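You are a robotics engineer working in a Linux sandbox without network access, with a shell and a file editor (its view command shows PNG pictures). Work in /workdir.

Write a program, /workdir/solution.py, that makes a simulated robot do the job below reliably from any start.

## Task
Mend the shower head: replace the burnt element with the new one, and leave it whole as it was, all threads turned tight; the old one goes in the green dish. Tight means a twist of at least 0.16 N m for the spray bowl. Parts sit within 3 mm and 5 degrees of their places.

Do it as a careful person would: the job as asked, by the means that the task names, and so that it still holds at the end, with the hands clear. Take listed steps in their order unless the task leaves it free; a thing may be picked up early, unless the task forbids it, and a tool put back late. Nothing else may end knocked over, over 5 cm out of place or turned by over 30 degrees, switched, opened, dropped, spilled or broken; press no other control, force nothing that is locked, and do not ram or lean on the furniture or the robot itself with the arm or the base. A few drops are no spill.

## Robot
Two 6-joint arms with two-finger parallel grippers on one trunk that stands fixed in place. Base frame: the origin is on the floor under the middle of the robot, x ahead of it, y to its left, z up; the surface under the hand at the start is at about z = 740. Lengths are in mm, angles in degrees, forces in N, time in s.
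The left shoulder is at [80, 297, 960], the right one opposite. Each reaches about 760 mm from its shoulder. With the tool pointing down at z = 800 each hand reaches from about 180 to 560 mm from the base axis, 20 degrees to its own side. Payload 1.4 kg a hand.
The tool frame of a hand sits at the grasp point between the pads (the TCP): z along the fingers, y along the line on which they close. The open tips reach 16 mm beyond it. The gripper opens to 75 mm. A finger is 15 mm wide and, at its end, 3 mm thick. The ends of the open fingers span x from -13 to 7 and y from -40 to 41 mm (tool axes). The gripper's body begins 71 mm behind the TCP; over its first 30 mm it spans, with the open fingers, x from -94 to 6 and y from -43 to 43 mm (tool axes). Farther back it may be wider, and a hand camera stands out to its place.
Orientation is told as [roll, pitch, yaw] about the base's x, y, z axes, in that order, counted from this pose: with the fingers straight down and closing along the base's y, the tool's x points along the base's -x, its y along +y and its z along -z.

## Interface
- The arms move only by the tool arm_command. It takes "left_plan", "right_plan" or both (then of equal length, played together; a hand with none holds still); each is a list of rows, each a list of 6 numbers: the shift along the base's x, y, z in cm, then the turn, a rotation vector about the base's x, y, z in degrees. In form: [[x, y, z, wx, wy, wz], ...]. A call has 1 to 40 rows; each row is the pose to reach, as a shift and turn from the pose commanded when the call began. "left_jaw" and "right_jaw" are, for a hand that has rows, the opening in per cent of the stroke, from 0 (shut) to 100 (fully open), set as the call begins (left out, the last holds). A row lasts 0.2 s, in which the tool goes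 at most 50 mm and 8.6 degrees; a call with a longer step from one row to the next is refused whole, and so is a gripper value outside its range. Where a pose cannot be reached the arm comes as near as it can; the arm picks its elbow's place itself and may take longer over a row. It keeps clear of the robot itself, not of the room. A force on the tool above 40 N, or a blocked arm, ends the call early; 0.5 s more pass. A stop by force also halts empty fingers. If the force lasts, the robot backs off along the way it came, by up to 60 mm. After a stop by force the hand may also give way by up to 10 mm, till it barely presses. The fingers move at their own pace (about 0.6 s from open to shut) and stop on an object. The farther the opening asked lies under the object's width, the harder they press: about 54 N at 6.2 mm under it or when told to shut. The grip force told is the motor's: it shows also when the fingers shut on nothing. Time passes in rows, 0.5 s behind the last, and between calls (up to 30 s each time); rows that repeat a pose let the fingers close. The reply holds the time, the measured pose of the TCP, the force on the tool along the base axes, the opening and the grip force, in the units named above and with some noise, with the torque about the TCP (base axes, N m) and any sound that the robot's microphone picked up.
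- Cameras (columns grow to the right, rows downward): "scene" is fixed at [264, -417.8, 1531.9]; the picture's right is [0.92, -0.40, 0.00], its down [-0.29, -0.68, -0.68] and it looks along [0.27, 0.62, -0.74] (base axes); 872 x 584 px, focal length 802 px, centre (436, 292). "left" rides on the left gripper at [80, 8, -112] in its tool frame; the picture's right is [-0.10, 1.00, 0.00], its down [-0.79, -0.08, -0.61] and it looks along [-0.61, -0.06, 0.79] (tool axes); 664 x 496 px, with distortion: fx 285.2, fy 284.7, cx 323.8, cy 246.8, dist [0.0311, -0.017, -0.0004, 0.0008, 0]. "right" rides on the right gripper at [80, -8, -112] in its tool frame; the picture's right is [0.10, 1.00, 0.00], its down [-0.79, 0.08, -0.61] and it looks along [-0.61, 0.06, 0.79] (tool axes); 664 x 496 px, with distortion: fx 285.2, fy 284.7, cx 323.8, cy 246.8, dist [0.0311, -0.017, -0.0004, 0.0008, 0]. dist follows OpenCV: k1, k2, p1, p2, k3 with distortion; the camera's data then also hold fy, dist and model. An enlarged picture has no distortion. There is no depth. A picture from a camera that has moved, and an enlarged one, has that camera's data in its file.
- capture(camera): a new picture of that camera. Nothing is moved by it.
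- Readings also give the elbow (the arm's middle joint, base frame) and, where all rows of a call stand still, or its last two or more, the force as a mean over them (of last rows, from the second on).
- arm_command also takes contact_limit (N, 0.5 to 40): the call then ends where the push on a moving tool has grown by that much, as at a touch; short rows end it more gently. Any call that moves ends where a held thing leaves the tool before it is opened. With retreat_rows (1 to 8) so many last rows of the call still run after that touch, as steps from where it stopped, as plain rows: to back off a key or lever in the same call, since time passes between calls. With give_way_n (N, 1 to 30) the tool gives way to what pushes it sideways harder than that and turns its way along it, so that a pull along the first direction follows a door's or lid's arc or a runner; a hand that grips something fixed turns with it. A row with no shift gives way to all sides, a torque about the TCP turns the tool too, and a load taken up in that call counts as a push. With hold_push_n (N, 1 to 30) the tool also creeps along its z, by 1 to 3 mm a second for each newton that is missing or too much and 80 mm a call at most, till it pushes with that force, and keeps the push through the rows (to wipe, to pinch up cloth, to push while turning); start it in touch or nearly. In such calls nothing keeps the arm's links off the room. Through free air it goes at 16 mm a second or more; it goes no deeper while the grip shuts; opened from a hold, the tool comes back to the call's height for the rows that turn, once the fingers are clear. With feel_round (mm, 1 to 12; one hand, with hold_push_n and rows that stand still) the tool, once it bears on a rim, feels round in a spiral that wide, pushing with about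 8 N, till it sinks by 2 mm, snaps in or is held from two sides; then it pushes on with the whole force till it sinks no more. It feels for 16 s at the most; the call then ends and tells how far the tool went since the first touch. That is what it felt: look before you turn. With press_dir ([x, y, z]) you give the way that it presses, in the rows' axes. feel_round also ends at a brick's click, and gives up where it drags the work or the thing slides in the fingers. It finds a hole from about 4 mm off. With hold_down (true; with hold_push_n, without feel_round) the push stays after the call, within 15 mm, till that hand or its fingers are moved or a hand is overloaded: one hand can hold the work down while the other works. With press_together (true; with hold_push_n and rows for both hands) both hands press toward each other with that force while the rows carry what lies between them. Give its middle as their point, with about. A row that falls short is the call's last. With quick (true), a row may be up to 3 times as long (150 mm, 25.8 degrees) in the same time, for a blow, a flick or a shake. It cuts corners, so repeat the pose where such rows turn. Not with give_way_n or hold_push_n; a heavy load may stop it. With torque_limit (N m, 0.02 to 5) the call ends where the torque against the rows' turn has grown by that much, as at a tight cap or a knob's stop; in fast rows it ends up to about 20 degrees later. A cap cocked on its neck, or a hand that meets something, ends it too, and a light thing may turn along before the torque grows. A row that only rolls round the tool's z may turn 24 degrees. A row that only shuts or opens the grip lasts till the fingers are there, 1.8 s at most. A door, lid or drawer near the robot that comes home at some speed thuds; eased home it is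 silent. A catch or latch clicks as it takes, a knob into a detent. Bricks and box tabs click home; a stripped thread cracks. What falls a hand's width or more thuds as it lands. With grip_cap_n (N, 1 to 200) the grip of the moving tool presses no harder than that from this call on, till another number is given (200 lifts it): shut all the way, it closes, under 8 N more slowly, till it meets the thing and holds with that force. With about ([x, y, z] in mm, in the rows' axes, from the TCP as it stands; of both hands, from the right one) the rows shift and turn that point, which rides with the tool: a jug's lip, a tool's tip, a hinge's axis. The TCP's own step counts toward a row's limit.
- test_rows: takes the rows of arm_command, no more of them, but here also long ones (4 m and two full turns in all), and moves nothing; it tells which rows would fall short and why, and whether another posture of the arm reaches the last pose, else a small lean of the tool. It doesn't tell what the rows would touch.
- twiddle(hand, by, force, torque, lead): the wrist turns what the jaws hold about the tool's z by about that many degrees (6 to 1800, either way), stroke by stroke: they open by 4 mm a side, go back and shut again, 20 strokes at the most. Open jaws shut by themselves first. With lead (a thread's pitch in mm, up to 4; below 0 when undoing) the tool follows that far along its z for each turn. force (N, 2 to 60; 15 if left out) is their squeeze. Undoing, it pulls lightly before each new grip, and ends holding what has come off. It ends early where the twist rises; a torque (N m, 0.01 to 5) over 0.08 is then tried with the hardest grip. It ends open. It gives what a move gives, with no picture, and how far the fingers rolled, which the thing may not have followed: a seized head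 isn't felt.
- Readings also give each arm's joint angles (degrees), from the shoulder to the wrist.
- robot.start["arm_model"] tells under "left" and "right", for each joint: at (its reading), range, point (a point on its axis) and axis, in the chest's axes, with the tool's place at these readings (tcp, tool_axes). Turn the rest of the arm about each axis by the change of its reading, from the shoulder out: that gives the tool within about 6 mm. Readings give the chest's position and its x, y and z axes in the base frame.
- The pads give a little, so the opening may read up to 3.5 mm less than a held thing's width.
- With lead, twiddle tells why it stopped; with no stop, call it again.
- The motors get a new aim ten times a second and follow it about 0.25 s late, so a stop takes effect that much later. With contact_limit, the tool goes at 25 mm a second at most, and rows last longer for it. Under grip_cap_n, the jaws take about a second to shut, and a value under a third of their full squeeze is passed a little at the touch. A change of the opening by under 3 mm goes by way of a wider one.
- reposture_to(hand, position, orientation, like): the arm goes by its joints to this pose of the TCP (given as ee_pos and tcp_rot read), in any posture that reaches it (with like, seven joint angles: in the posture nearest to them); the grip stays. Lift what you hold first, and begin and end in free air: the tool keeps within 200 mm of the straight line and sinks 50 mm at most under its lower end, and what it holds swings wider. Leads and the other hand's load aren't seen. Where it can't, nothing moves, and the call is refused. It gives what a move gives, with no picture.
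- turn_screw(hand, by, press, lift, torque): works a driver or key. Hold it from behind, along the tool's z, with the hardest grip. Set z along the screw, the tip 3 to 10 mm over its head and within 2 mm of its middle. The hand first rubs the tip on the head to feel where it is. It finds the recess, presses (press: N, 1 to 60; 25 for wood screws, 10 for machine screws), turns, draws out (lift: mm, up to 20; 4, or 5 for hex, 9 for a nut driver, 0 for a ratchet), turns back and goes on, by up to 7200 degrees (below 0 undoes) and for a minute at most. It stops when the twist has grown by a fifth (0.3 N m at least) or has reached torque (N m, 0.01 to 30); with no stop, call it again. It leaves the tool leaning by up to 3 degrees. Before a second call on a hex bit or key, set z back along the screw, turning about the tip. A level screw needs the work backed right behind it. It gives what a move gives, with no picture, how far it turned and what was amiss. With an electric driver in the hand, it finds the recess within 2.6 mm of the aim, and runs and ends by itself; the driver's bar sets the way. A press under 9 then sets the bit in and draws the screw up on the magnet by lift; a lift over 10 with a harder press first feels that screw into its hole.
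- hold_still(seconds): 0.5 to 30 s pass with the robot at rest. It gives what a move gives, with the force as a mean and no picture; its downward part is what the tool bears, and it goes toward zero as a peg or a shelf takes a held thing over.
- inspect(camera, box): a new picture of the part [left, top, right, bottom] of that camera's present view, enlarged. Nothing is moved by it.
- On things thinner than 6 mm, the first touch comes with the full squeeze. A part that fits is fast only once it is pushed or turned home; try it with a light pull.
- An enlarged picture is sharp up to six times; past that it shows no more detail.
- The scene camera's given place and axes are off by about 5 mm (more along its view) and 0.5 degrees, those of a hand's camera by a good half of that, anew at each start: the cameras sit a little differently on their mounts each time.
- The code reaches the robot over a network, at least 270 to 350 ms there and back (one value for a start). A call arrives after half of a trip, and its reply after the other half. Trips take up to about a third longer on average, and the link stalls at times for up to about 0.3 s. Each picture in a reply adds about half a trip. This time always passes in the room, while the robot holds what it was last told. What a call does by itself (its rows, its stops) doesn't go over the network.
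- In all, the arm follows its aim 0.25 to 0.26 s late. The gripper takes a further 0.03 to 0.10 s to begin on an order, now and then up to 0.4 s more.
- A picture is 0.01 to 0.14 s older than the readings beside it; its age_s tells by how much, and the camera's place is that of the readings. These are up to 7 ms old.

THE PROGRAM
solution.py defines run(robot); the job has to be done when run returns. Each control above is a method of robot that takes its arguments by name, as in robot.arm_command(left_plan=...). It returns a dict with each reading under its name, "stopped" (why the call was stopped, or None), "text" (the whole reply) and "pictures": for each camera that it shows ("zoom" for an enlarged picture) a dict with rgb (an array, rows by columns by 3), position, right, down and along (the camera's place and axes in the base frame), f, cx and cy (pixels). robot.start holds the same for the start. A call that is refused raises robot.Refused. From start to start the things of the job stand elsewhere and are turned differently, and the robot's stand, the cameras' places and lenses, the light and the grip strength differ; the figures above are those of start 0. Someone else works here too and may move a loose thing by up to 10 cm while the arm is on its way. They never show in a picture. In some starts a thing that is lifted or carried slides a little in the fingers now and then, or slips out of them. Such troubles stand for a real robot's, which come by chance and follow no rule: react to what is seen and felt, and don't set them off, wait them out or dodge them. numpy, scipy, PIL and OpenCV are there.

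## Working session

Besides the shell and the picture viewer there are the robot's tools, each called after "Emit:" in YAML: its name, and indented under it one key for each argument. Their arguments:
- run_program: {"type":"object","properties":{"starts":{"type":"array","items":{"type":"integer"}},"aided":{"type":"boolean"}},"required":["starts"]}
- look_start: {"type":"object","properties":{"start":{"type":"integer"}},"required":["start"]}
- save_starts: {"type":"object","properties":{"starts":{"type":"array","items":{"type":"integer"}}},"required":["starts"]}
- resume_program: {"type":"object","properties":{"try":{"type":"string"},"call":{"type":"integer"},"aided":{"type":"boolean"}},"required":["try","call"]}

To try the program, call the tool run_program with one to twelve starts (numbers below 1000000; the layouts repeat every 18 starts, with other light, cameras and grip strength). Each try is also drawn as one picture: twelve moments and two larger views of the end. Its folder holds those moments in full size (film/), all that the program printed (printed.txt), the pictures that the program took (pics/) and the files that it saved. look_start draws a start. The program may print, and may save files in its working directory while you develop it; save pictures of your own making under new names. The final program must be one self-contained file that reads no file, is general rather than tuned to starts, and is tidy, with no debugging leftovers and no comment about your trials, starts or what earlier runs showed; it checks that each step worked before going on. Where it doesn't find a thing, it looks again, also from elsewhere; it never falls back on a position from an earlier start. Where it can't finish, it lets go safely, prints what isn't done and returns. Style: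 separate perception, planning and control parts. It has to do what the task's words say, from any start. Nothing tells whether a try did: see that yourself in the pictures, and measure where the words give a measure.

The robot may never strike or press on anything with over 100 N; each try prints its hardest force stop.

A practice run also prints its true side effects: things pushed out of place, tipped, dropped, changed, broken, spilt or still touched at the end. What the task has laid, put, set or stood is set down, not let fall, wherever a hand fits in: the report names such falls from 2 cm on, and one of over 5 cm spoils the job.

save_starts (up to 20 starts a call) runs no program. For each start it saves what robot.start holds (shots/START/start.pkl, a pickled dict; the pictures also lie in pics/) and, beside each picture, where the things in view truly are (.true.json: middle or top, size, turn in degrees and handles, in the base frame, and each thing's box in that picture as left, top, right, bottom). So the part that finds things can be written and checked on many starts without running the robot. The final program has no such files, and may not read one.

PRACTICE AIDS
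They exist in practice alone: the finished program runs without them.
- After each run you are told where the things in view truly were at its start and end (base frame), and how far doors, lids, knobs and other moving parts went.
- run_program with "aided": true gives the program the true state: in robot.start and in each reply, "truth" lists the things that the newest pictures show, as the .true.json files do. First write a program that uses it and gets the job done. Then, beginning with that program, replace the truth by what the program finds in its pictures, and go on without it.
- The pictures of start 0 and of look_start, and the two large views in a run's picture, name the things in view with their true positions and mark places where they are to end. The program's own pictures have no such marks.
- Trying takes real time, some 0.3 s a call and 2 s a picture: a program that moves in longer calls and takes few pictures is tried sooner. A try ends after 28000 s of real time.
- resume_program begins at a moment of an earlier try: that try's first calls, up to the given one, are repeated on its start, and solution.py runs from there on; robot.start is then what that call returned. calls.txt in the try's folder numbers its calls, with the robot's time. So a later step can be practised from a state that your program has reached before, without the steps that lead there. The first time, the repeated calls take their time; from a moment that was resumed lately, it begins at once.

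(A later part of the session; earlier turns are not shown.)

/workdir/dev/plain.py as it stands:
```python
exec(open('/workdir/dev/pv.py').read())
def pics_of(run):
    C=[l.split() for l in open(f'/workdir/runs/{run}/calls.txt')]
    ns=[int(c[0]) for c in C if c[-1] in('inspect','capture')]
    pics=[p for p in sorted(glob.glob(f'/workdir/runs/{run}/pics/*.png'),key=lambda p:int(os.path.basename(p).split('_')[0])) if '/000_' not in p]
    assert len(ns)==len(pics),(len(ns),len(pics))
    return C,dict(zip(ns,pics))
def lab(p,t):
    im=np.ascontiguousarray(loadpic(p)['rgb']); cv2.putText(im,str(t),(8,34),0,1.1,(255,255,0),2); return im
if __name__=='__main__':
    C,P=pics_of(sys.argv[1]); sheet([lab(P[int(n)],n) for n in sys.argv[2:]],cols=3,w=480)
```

Emit:
run_program:
  starts: [412,413,414,415,416,417,418,419,420,421,422,423]

```text
start 412: the program ran to its end; ended at 697 s after 320 calls; force stops 0; side effects: none; picture: runs/058_start412/film.png
truly, at the start (base frame, mm): new element middle [498.0, 121.0, 776.0], turned 136.0 degrees; spray bowl middle [475.0, 240.0, 824.0], turned -90.0 degrees; scrap dish top [372.0, 105.0, 756.0], turned -10.0 degrees; green dish middle [372.0, 105.0, 763.0], turned -10.0 degrees; shower housing middle [507.0, 240.0, 774.0], turned -90.0 degrees; shower work board middle [535.0, 240.0, 761.0], turned -90.0 degrees
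truly, at the end (base frame, mm): new element middle [475.0, 242.0, 808.0], turned 89.0 degrees; spray bowl middle [475.0, 242.0, 824.0], turned -92.0 degrees; burnt element middle [392.0, 91.0, 778.0], turned -97.0 degrees; scrap dish top [372.0, 105.0, 756.0], turned -10.0 degrees; shower housing middle [506.0, 241.0, 774.0], turned -91.0 degrees
The shower head is mended.

start 413: the program ran to its end; ended at 713 s after 329 calls; force stops 0; side effects: none; picture: runs/058_start413/film.png
truly, at the start (base frame, mm): new element middle [493.0, 79.0, 776.0], turned 94.0 degrees; spray bowl middle [475.0, 190.0, 824.0], turned -90.0 degrees; scrap dish top [376.0, -3.0, 756.0], turned 134.0 degrees; green dish middle [376.0, -3.0, 763.0], turned 134.0 degrees; shower housing middle [506.0, 190.0, 774.0], turned -90.0 degrees; shower work board middle [535.0, 190.0, 761.0], turned -90.0 degrees
truly, at the end (base frame, mm): new element middle [475.0, 192.0, 808.0], turned 90.0 degrees; spray bowl middle [475.0, 192.0, 824.0], turned -91.0 degrees; burnt element middle [393.0, -12.0, 778.0], turned -106.0 degrees; scrap dish top [376.0, -3.0, 756.0], turned 134.0 degrees
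The shower head is mended.

start 414: the program ran to its end; ended at 738 s after 343 calls; force stops 0; side effects: none; picture: runs/058_start414/film.png
truly, at the start (base frame, mm): new element middle [519.0, 87.0, 776.0], turned 66.0 degrees; spray bowl middle [525.0, 190.0, 824.0], turned -90.0 degrees; scrap dish top [504.0, -55.0, 756.0], turned 143.0 degrees; shower housing middle [556.0, 190.0, 774.0], turned -90.0 degrees; green dish middle [504.0, -55.0, 763.0], turned 143.0 degrees; shower work board middle [585.0, 190.0, 761.0], turned -90.0 degrees
truly, at the end (base frame, mm): new element middle [525.0, 191.0, 808.0], turned 90.0 degrees; spray bowl middle [525.0, 191.0, 824.0], turned -91.0 degrees; burnt element middle [517.0, -71.0, 772.0], turned -85.0 degrees; scrap dish top [504.0, -55.0, 756.0], turned 143.0 degrees
The shower head is mended.

start 415: the program ran to its end; ended at 748 s after 334 calls; force stops 0; side effects: none; picture: runs/058_start415/film.png
truly, at the start (base frame, mm): new element middle [474.0, -28.0, 776.0], turned 99.0 degrees; spray bowl middle [525.0, 140.0, 824.0], turned -90.0 degrees; scrap dish top [525.0, -125.0, 756.0], turned -90.0 degrees; shower housing middle [557.0, 140.0, 774.0], turned -90.0 degrees; green dish middle [525.0, -125.0, 763.0], turned -90.0 degrees; shower work board middle [585.0, 140.0, 761.0], turned -90.0 degrees
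truly, at the end (base frame, mm): new element middle [525.0, 141.0, 808.0], turned 90.0 degrees; spray bowl middle [525.0, 141.0, 824.0], turned -90.0 degrees; burnt element middle [505.0, -125.0, 772.0], turned -112.0 degrees; scrap dish top [525.0, -125.0, 756.0], turned -90.0 degrees
The shower head is mended.

start 416: the program ran to its end; ended at 710 s after 331 calls; force stops 0; side effects: none; picture: runs/058_start416/film.png
truly, at the start (base frame, mm): new element middle [428.0, 244.0, 776.0], turned -169.0 degrees; spray bowl middle [525.0, 240.0, 824.0], turned -90.0 degrees; scrap dish top [525.0, -25.0, 756.0], turned -90.0 degrees; shower housing middle [557.0, 240.0, 774.0], turned -90.0 degrees; green dish middle [525.0, -25.0, 763.0], turned -90.0 degrees; shower work board middle [585.0, 240.0, 761.0], turned -90.0 degrees
truly, at the end (base frame, mm): spray bowl middle [525.0, 241.0, 824.0], turned -91.0 degrees; burnt element middle [533.0, -39.0, 778.0], turned -100.0 degrees; scrap dish top [525.0, -25.0, 756.0], turned -90.0 degrees
The shower head is mended.

start 417: the program ran to its end; ended at 731 s after 324 calls; force stops 0; side effects: none; picture: runs/058_start417/film.png
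truly, at the start (base frame, mm): new element middle [430.0, -50.0, 776.0], turned 61.0 degrees; spray bowl middle [525.0, 90.0, 824.0], turned -90.0 degrees; scrap dish top [516.0, -159.0, 756.0], turned 150.0 degrees; shower housing middle [557.0, 90.0, 774.0], turned -90.0 degrees; green dish middle [516.0, -159.0, 763.0], turned 150.0 degrees; shower work board middle [585.0, 90.0, 761.0], turned -90.0 degrees
truly, at the end (base frame, mm): spray bowl middle [525.0, 91.0, 824.0], turned -90.0 degrees; burnt element middle [495.0, -158.0, 772.0], turned -126.0 degrees; scrap dish top [516.0, -159.0, 756.0], turned 150.0 degrees
The shower head is mended.

start 418: the program ran to its end; ended at 710 s after 310 calls; force stops 0; side effects: none; picture: runs/058_start418/film.png
truly, at the start (base frame, mm): new element middle [449.0, 36.0, 776.0], turned 38.0 degrees; spray bowl middle [475.0, 140.0, 824.0], turned -90.0 degrees; scrap dish top [475.0, -125.0, 756.0], turned -90.0 degrees; shower housing middle [507.0, 140.0, 774.0], turned -90.0 degrees; green dish middle [475.0, -125.0, 763.0], turned -90.0 degrees; shower work board middle [535.0, 140.0, 761.0], turned -90.0 degrees
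truly, at the end (base frame, mm): spray bowl middle [475.0, 141.0, 824.0], turned -92.0 degrees; burnt element middle [466.0, -122.0, 772.0], turned -122.0 degrees; scrap dish top [475.0, -125.0, 756.0], turned -90.0 degrees
The shower head is mended.

start 419: the program ran to its end; ended at 759 s after 341 calls; force stops 0; side effects: none; picture: runs/058_start419/film.png
truly, at the start (base frame, mm): new element middle [457.0, 153.0, 768.0], turned -154.0 degrees; spray bowl middle [475.0, 240.0, 824.0], turned -90.0 degrees; scrap dish top [475.0, -25.0, 756.0], turned -90.0 degrees; shower housing middle [507.0, 240.0, 774.0], turned -90.0 degrees; green dish middle [475.0, -25.0, 763.0], turned -90.0 degrees; shower work board middle [535.0, 240.0, 761.0], turned -90.0 degrees
truly, at the end (base frame, mm): spray bowl middle [475.0, 241.0, 824.0], turned -92.0 degrees; burnt element middle [464.0, -25.0, 772.0], turned -113.0 degrees; scrap dish top [475.0, -25.0, 756.0], turned -90.0 degrees; shower housing middle [506.0, 241.0, 774.0], turned -91.0 degrees
The shower head is mended.

start 420: the program ran to its end; ended at 762 s after 341 calls; force stops 0; side effects: none; picture: runs/058_start420/film.png
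truly, at the start (base frame, mm): new element middle [610.0, 122.0, 776.0], turned 146.0 degrees; spray bowl middle [525.0, 240.0, 824.0], turned -90.0 degrees; scrap dish top [525.0, -25.0, 756.0], turned -90.0 degrees; shower housing middle [556.0, 240.0, 774.0], turned -90.0 degrees; green dish middle [525.0, -25.0, 763.0], turned -90.0 degrees; shower work board middle [585.0, 240.0, 761.0], turned -90.0 degrees
truly, at the end (base frame, mm): new element middle [525.0, 242.0, 808.0], turned 90.0 degrees; spray bowl middle [525.0, 242.0, 824.0], turned -90.0 degrees; burnt element middle [514.0, -24.0, 772.0], turned -109.0 degrees; scrap dish top [525.0, -25.0, 756.0], turned -90.0 degrees
The shower head is mended.

start 421: the program ran to its end; ended at 715 s after 332 calls; force stops 0; side effects: none; picture: runs/058_start421/film.png
truly, at the start (base frame, mm): new element middle [428.0, 121.0, 776.0], turned 178.0 degrees; spray bowl middle [525.0, 140.0, 824.0], turned -90.0 degrees; scrap dish top [525.0, -125.0, 756.0], turned -90.0 degrees; shower housing middle [556.0, 140.0, 774.0], turned -90.0 degrees; shower work board middle [585.0, 140.0, 761.0], turned -90.0 degrees; green dish middle [525.0, -125.0, 763.0], turned -90.0 degrees
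truly, at the end (base frame, mm): spray bowl middle [525.0, 141.0, 824.0], turned -91.0 degrees; burnt element middle [520.0, -133.0, 772.0], turned -117.0 degrees; scrap dish top [525.0, -125.0, 756.0], turned -90.0 degrees
The shower head is mended.

start 422: the program ran to its end; ended at 722 s after 333 calls; force stops 0; side effects: none; picture: runs/058_start422/film.png
truly, at the start (base frame, mm): new element middle [560.0, 0.0, 776.0], turned -105.0 degrees; spray bowl middle [525.0, 140.0, 824.0], turned -90.0 degrees; scrap dish top [501.0, -107.0, 756.0], turned -179.0 degrees; green dish middle [501.0, -107.0, 763.0], turned -179.0 degrees; shower housing middle [557.0, 140.0, 774.0], turned -90.0 degrees; shower work board middle [585.0, 140.0, 761.0], turned -90.0 degrees
truly, at the end (base frame, mm): new element middle [525.0, 142.0, 808.0], turned -91.0 degrees; spray bowl middle [525.0, 142.0, 824.0], turned -92.0 degrees; burnt element middle [480.0, -105.0, 772.0], turned -136.0 degrees; scrap dish top [501.0, -107.0, 756.0], turned -179.0 degrees
The shower head is mended.

start 423: the program ran to its end; ended at 716 s after 327 calls; force stops 0; side effects: none; picture: runs/058_start423/film.png
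truly, at the start (base frame, mm): new element middle [374.0, 106.0, 776.0], turned 179.0 degrees; spray bowl middle [475.0, 140.0, 824.0], turned -90.0 degrees; scrap dish top [493.0, -102.0, 756.0], turned -16.0 degrees; green dish middle [493.0, -102.0, 763.0], turned -16.0 degrees; shower housing middle [507.0, 140.0, 774.0], turned -90.0 degrees; shower work board middle [535.0, 140.0, 761.0], turned -90.0 degrees
truly, at the end (base frame, mm): spray bowl middle [475.0, 142.0, 824.0], turned -91.0 degrees; burnt element middle [478.0, -98.0, 772.0], turned -118.0 degrees; scrap dish top [493.0, -102.0, 756.0], turned -16.0 degrees
The shower head is mended.
```

```bash
cd /workdir; export OMP_NUM_THREADS=1 OPENBLAS_NUM_THREADS=1; cat dev/seats.py; timeout 500 python dev/seats.py 058; for d in runs/058_*; do echo $d; cat $d/printed.txt; done; ls runs/058_start416 runs/058_start416/film
```

```text
exec(open('/workdir/dev/plain.py').read().split("if __name__")[0])
ims=[]
for d in sorted(glob.glob(f'/workdir/runs/{sys.argv[1]}_*')):
    run=os.path.basename(d); C,P=pics_of(run); ns=sorted(P); red=[]
    for n in ns:
        j=json.load(open(P[n].replace('.png','.json')))
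        if j['position'][2]>1100 or j['along'][1]>0.45 and j['position'][1]<-100: continue
        rgb=np.array(Image.open(P[n]).convert('RGB').reduce(4)).astype(float); h,w=rgb.shape[:2]
        t=np.log(rgb[h//5:,w//3:2*w//3]+25)
        if (is_red(t)&(t[...,0]-t[...,1]>0.7)).mean()>0.02: red.append(n)
    # the chamber's release: open + lift + two pictures + travel, after the last red picture
    kinds=''.join('a' if c[-1]=='arm_command' else 'p' for c in C)
    last=max(n for n in red if n<len(C)-95)
    k=kinds.index('ppaapp',last)+6
    e=[n for n in red if n<last-3][-1]
    ims+=[lab(P[e],f'{run[9:]}@{e}'),lab(P[k],f'{k}')]
sheet(ims,cols=6,w=280)
runs/058_start412
The shower head is mended.
runs/058_start413
The shower head is mended.
runs/058_start414
The shower head is mended.
runs/058_start415
The shower head is mended.
runs/058_start416
The shower head is mended.
runs/058_start417
The shower head is mended.
runs/058_start418
The shower head is mended.
runs/058_start419
The shower head is mended.
runs/058_start420
The shower head is mended.
runs/058_start421
The shower head is mended.
runs/058_start422
The shower head is mended.
runs/058_start423
The shower head is mended.
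runs/058_start416:
calls.txt
film
film.png
pics
printed.txt
solution.py

runs/058_start416/film:
00_0s.png
01_24s.png
02_49s.png
03_91s.png
04_119s.png
05_174s.png
06_225s.png
07_312s.png
08_372s.png
09_518s.png
10_613s.png
11_710s.png
```

View /workdir/pics/m.png

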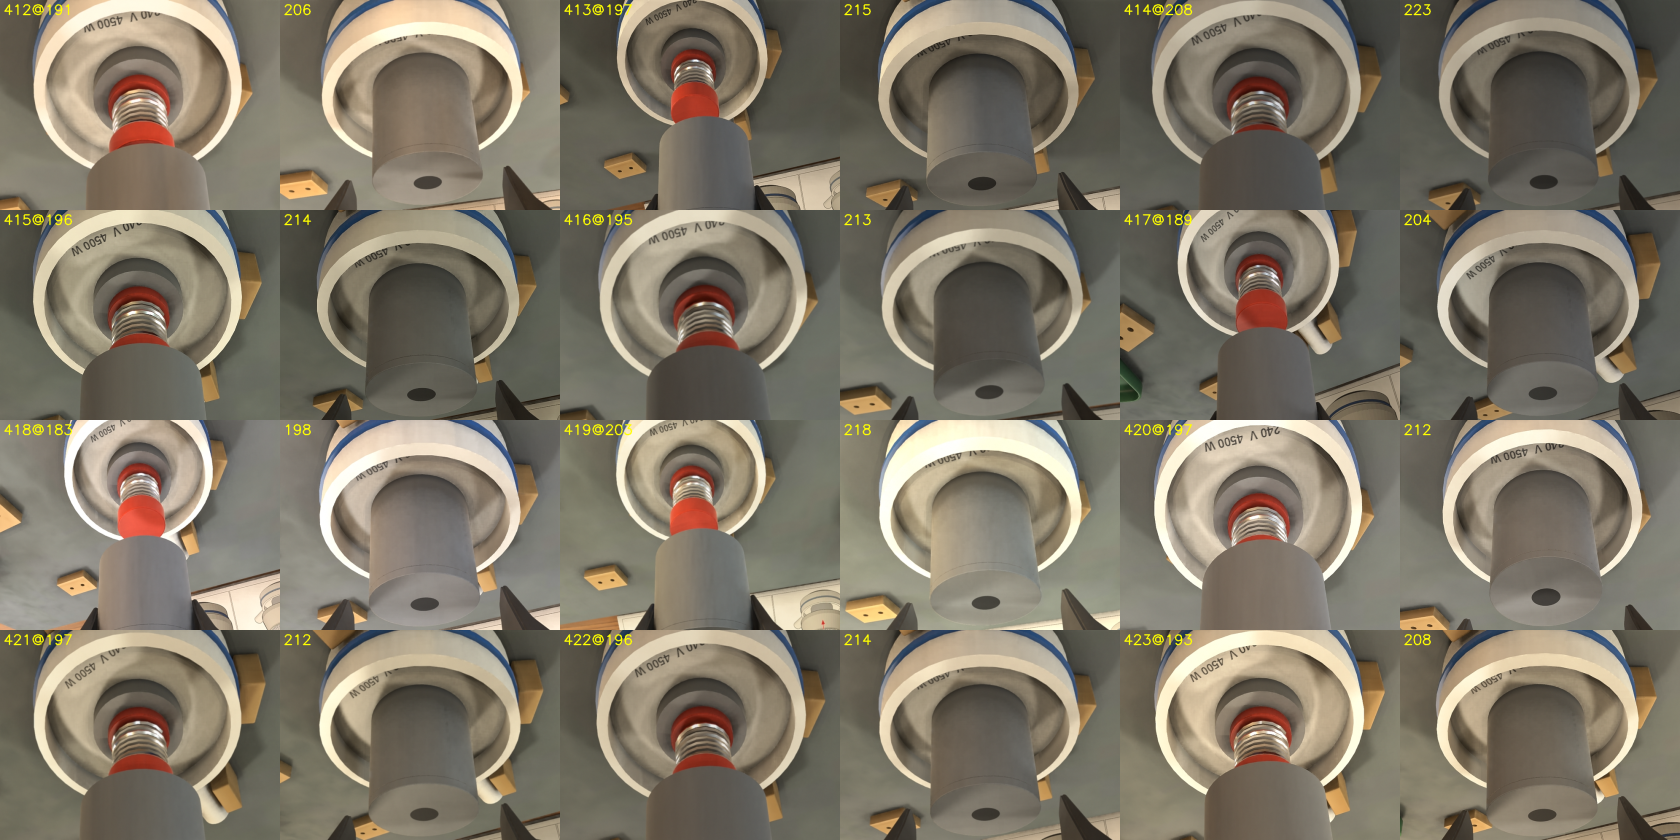

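View /workdir/runs/058_start416/film.png

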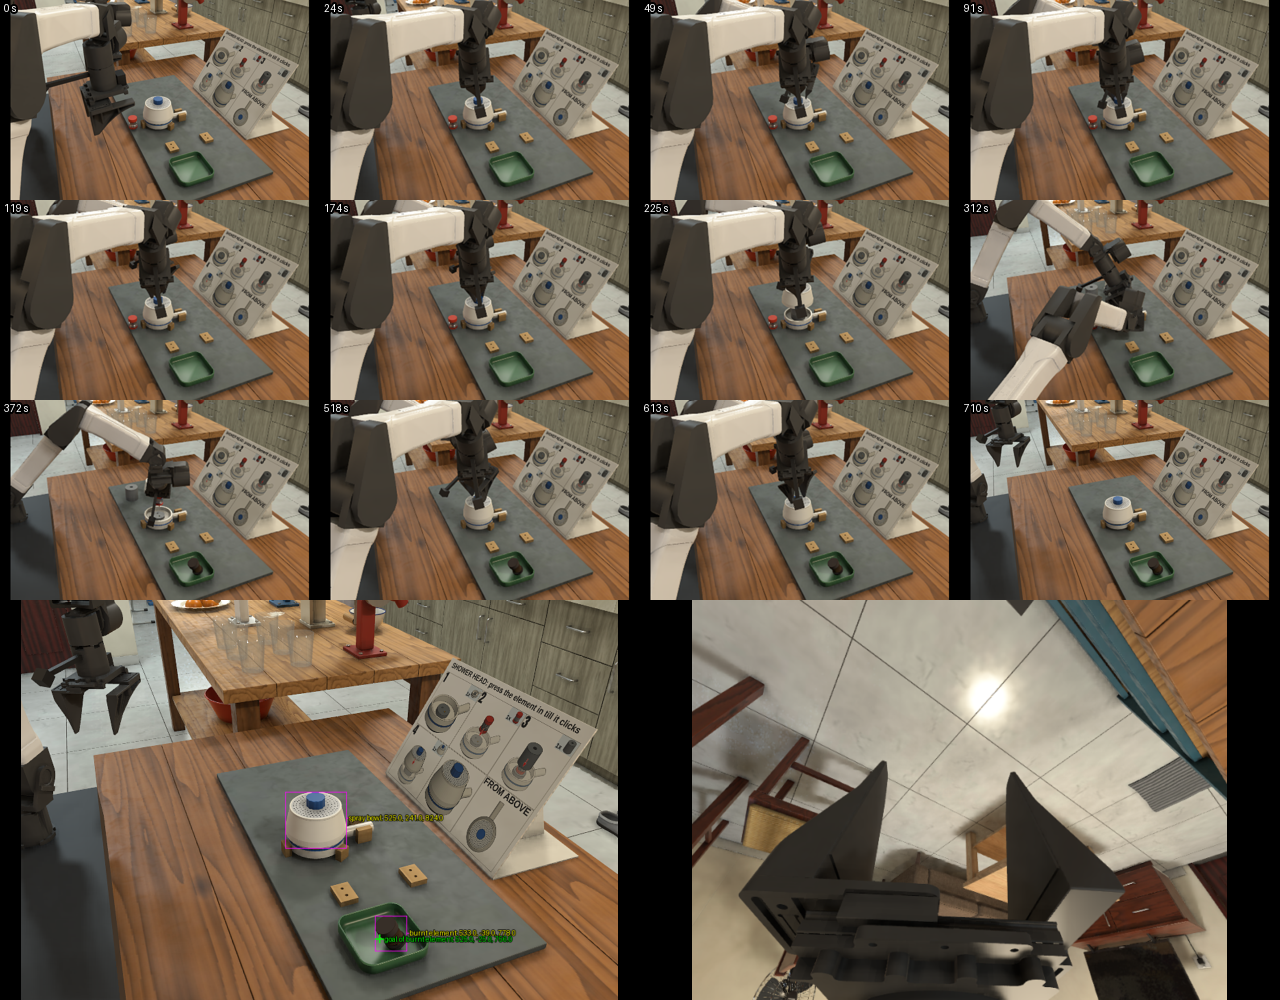

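```bash
cd /workdir; ls dev; cat build.py; cat dev/full.py; cat dev/lead2.py; tail -25 runs/058_start416/calls.txt; ls -d runs/05[2-7]*
```

```text
badpins.py
dishtest.py
dishtest2.py
drops.py
e1.py
e2.py
e3.py
e4.py
e5.py
e6.py
e7.py
e8.py
e9.py
firstturn.py
fitdims.py
full.py
holes2.py
holetest.py
ik.py
ik2.py
insdata.py
laytest.py
lead.py
lead2.py
lib0.py
lostbowl.py
models0.py
off.py
pins2.py
plain.py
plantest.py
presses.py
probe.py
probe2.py
probe3.py
probe4.py
pv.py
rect.py
rev.py
seats.py
seg.sh
t_blue.py
t_end.py
t_first.py
t_flip.py
t_hunt.py
t_ins.py
t_look.py
t_rest.py
t_rest2.py
t_seat.py
trace.py
vu.py
x1.py
x2.py
"""build.py [driver.py [state file]] : concatenates the sources into solution.py"""
import sys,glob
s=''.join(open(f).read() for f in sorted(glob.glob('/workdir/src/*.py')))
if len(sys.argv)>1:
    s+=open('/workdir/dev/trace.py').read()
    if len(sys.argv)>2: s+='STATE='+open(sys.argv[2]).read()+'\n'
    s+=open(sys.argv[1]).read()
open('/workdir/solution.py','w').write(s); compile(s,'solution.py','exec')
_att=Job.attempt
def _attempt(self,step):
    print(f'##### {step.__name__} t={self.rig.robot.t} undone={self.undone:.0f}')
    r=_att(self,step)
    if r and step.__name__ not in('withdraw','free_hands') and CHECK: checkpoint(self,step.__name__)
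    return r
Job.attempt=_attempt
def _wrap(cls,name,show=None):
    f=getattr(cls,name)
    def g(self,*a,**k):
        r=f(self,*a,**k)
        if show: print('   ',name,show(self,r,*a,**k))
        return r
    g.__name__=name; setattr(cls,name,g)
_wrap(Job,'see_in_housing',lambda s,r,h,p,*a,**k:(p.name,r.p,r.axis[:2]*57.3,round(r.yaw,1),tr(p.name,'housing')))
_wrap(Job,'bowl_height',lambda s,r,*a:(round(r,1),round(s.undone),tr('bowl','housing')))
_wrap(Job,'best_grasp',lambda s,r,h,p,*a,**k:(h.side,p.name,r))
_wrap(Job,'hunt',lambda s,r,p:(p.name,p.middle,p.place.axis*57.3,tr(p.name)))
_wrap(Job,'see_dish',lambda s,r,c:(r,s.dish and s.dish.p,tr('green dish')))
_wrap(Job,'take',lambda s,r,h,p:(p.name,round(s.undone),tr(p.name)))
_wrap(Job,'put_down',lambda s,r,h,p:(p.p,tr('')))
_fr=fit_resting
def fit_resting(view,shape,colour,spot):
    f=_fr(view,shape,colour,spot)
    print(f"      resting {_name(shape)} at {spot} p={f.pose.p} tilt={f.pose.axis*57.3} share={f.share:.2f} n={f.count:.0f}")
    if DRAW: _draw(view,shape,f.pose,(),'resting')
    return f
_fd=find_dish
def find_dish(*a):
    f=_fd(*a); print('      dish',f.pose and f.pose.p,round(float(f.share),2)); return f
_df=dish_filled
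def dish_filled(view,dish):
    span = np.arange(-46, 47, 2.0)
    tone = view.sample(view.tone, view.project(dish.at([[x, y, 16] for x in span for y in span])))
    r=_df(view,dish); print('      filled',r,round(float(np.mean((tone[:, 0] > tone[:, 1] - 0.03) & (tone[:, 1] < 4.9))),3)); tr('burnt','green'); return r
_wrap(Job,'into_dish',lambda s,r,h,g:(h.side,round(r[0],1),round((r[1]@g).tilt),(r[1]@g).p-s.dish.p))
CHECK=True
def run(robot):
    if 'STATE' in globals():
        j=restore(robot,STATE); names=['prepare','remove_bowl','remove_chamber','discard_burnt','insert_new','refit_chamber','refit_bowl']
        for n in names[names.index(STATE['tag'])+1:]:
            if not j.attempt(getattr(j,n)): print('GAVE UP'); break
        j.attempt(j.withdraw)
    else: Job(Tracer(robot)).work()
_att=Job.attempt
def _attempt(self,step):
    print(f'##### {step.__name__} t={self.rig.robot.t} undone={self.undone:.0f}')
    r=_att(self,step)
    if r and step.__name__ not in('withdraw','free_hands') and CHECK: checkpoint(self,step.__name__)
    return r
Job.attempt=_attempt
def _wrap(cls,name,show=None):
    f=getattr(cls,name)
    def g(self,*a,**k):
        r=f(self,*a,**k)
        if show: print('   ',name,show(self,r,*a,**k))
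        return r
    g.__name__=name; setattr(cls,name,g)
_wrap(Job,'see_in_housing',lambda s,r,h,p,*a,**k:(p.name,r.p,r.axis[:2]*57.3,round(r.yaw,1),tr(p.name,'housing')))
_wrap(Job,'bowl_height',lambda s,r,*a:(round(r,1),round(s.undone),tr('bowl','housing')))
_wrap(Job,'best_grasp',lambda s,r,h,p,*a,**k:(h.side,p.name,r))
_wrap(Job,'hunt',lambda s,r,p:(p.name,p.middle,p.place.axis*57.3,tr(p.name)))
_wrap(Job,'see_dish',lambda s,r,c:(r,s.dish and s.dish.p,tr('green dish')))
_wrap(Job,'take',lambda s,r,h,p:(p.name,round(s.undone),tr(p.name)))
_wrap(Job,'put_down',lambda s,r,h,p:(p.p,tr('')))
_fr=fit_resting
def fit_resting(view,shape,colour,spot):
    f=_fr(view,shape,colour,spot)
    print(f"      resting {_name(shape)} at {spot} p={f.pose.p} tilt={f.pose.axis*57.3} share={f.share:.2f} n={f.count:.0f}")
    if DRAW: _draw(view,shape,f.pose,(),'resting')
    return f
_fd=find_dish
def find_dish(*a):
    f=_fd(*a); print('      dish',f.pose and f.pose.p,round(float(f.share),2)); return f
_df=dish_filled
def dish_filled(view,dish):
    span = np.arange(-46, 47, 2.0)
    tone = view.sample(view.tone, view.project(dish.at([[x, y, 16] for x in span for y in span])))
    r=_df(view,dish); print('      filled',r,round(float(np.mean((tone[:, 0] > tone[:, 1] - 0.03) & (tone[:, 1] < 4.9))),3)); tr('burnt','green'); return r
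_wrap(Job,'into_dish',lambda s,r,h,g:(h.side,round(r[0],1),round((r[1]@g).tilt),(r[1]@g).p-s.dish.p))
CHECK=True
def run(robot):
    if 'STATE' in globals():
        j=restore(robot,STATE); j.pins_known=True; j.bowl_spin+=LEAD; names=['prepare','remove_bowl','remove_chamber','discard_burnt','insert_new','refit_chamber','refit_bowl']
        for n in names[names.index(STATE['tag'])+1:]:
            if not j.attempt(getattr(j,n)): print('GAVE UP'); break
        j.attempt(j.withdraw)
    else: Job(Tracer(robot)).work()

LEAD=0
DRAW=False

_press=Hand.press
def _p(self,force,seconds=1.0,*a,**k):
    return _press(self,FORCE,seconds,*a,**k)
Hand.press=_p
FORCE=6
307 653.6 s inspect
308 655.8 s arm_command
309 662.4 s arm_command
310 662.7 s inspect
311 665.5 s arm_command
312 665.8 s inspect
313 668.8 s arm_command
314 669.1 s inspect
315 672.0 s arm_command
316 678.5 s arm_command
317 678.8 s inspect
318 681.0 s arm_command
319 685.8 s arm_command
320 686.1 s inspect
321 688.9 s arm_command
322 689.2 s inspect
323 691.6 s arm_command
324 692.8 s arm_command
325 694.0 s arm_command
326 695.2 s arm_command
327 696.5 s arm_command
328 697.9 s arm_command
329 699.5 s arm_command
330 703.7 s arm_command
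331 709.6 s arm_command
runs/052_start14
runs/052_start16
runs/052_start212
runs/052_start214
runs/052_start303
runs/052_start304
runs/052_start305
runs/052_start312
runs/052_start313
runs/052_start326
runs/052_start333
runs/052_start347
runs/053_start212
runs/054_start307
runs/054_start308
runs/054_start309
runs/054_start315
runs/054_start316
runs/054_start320
runs/055_start400
runs/055_start401
runs/055_start402
runs/055_start403
runs/055_start404
runs/055_start405
runs/055_start406
runs/055_start407
runs/055_start408
runs/055_start409
runs/055_start410
runs/055_start411
runs/056_start16
runs/057_start16
```

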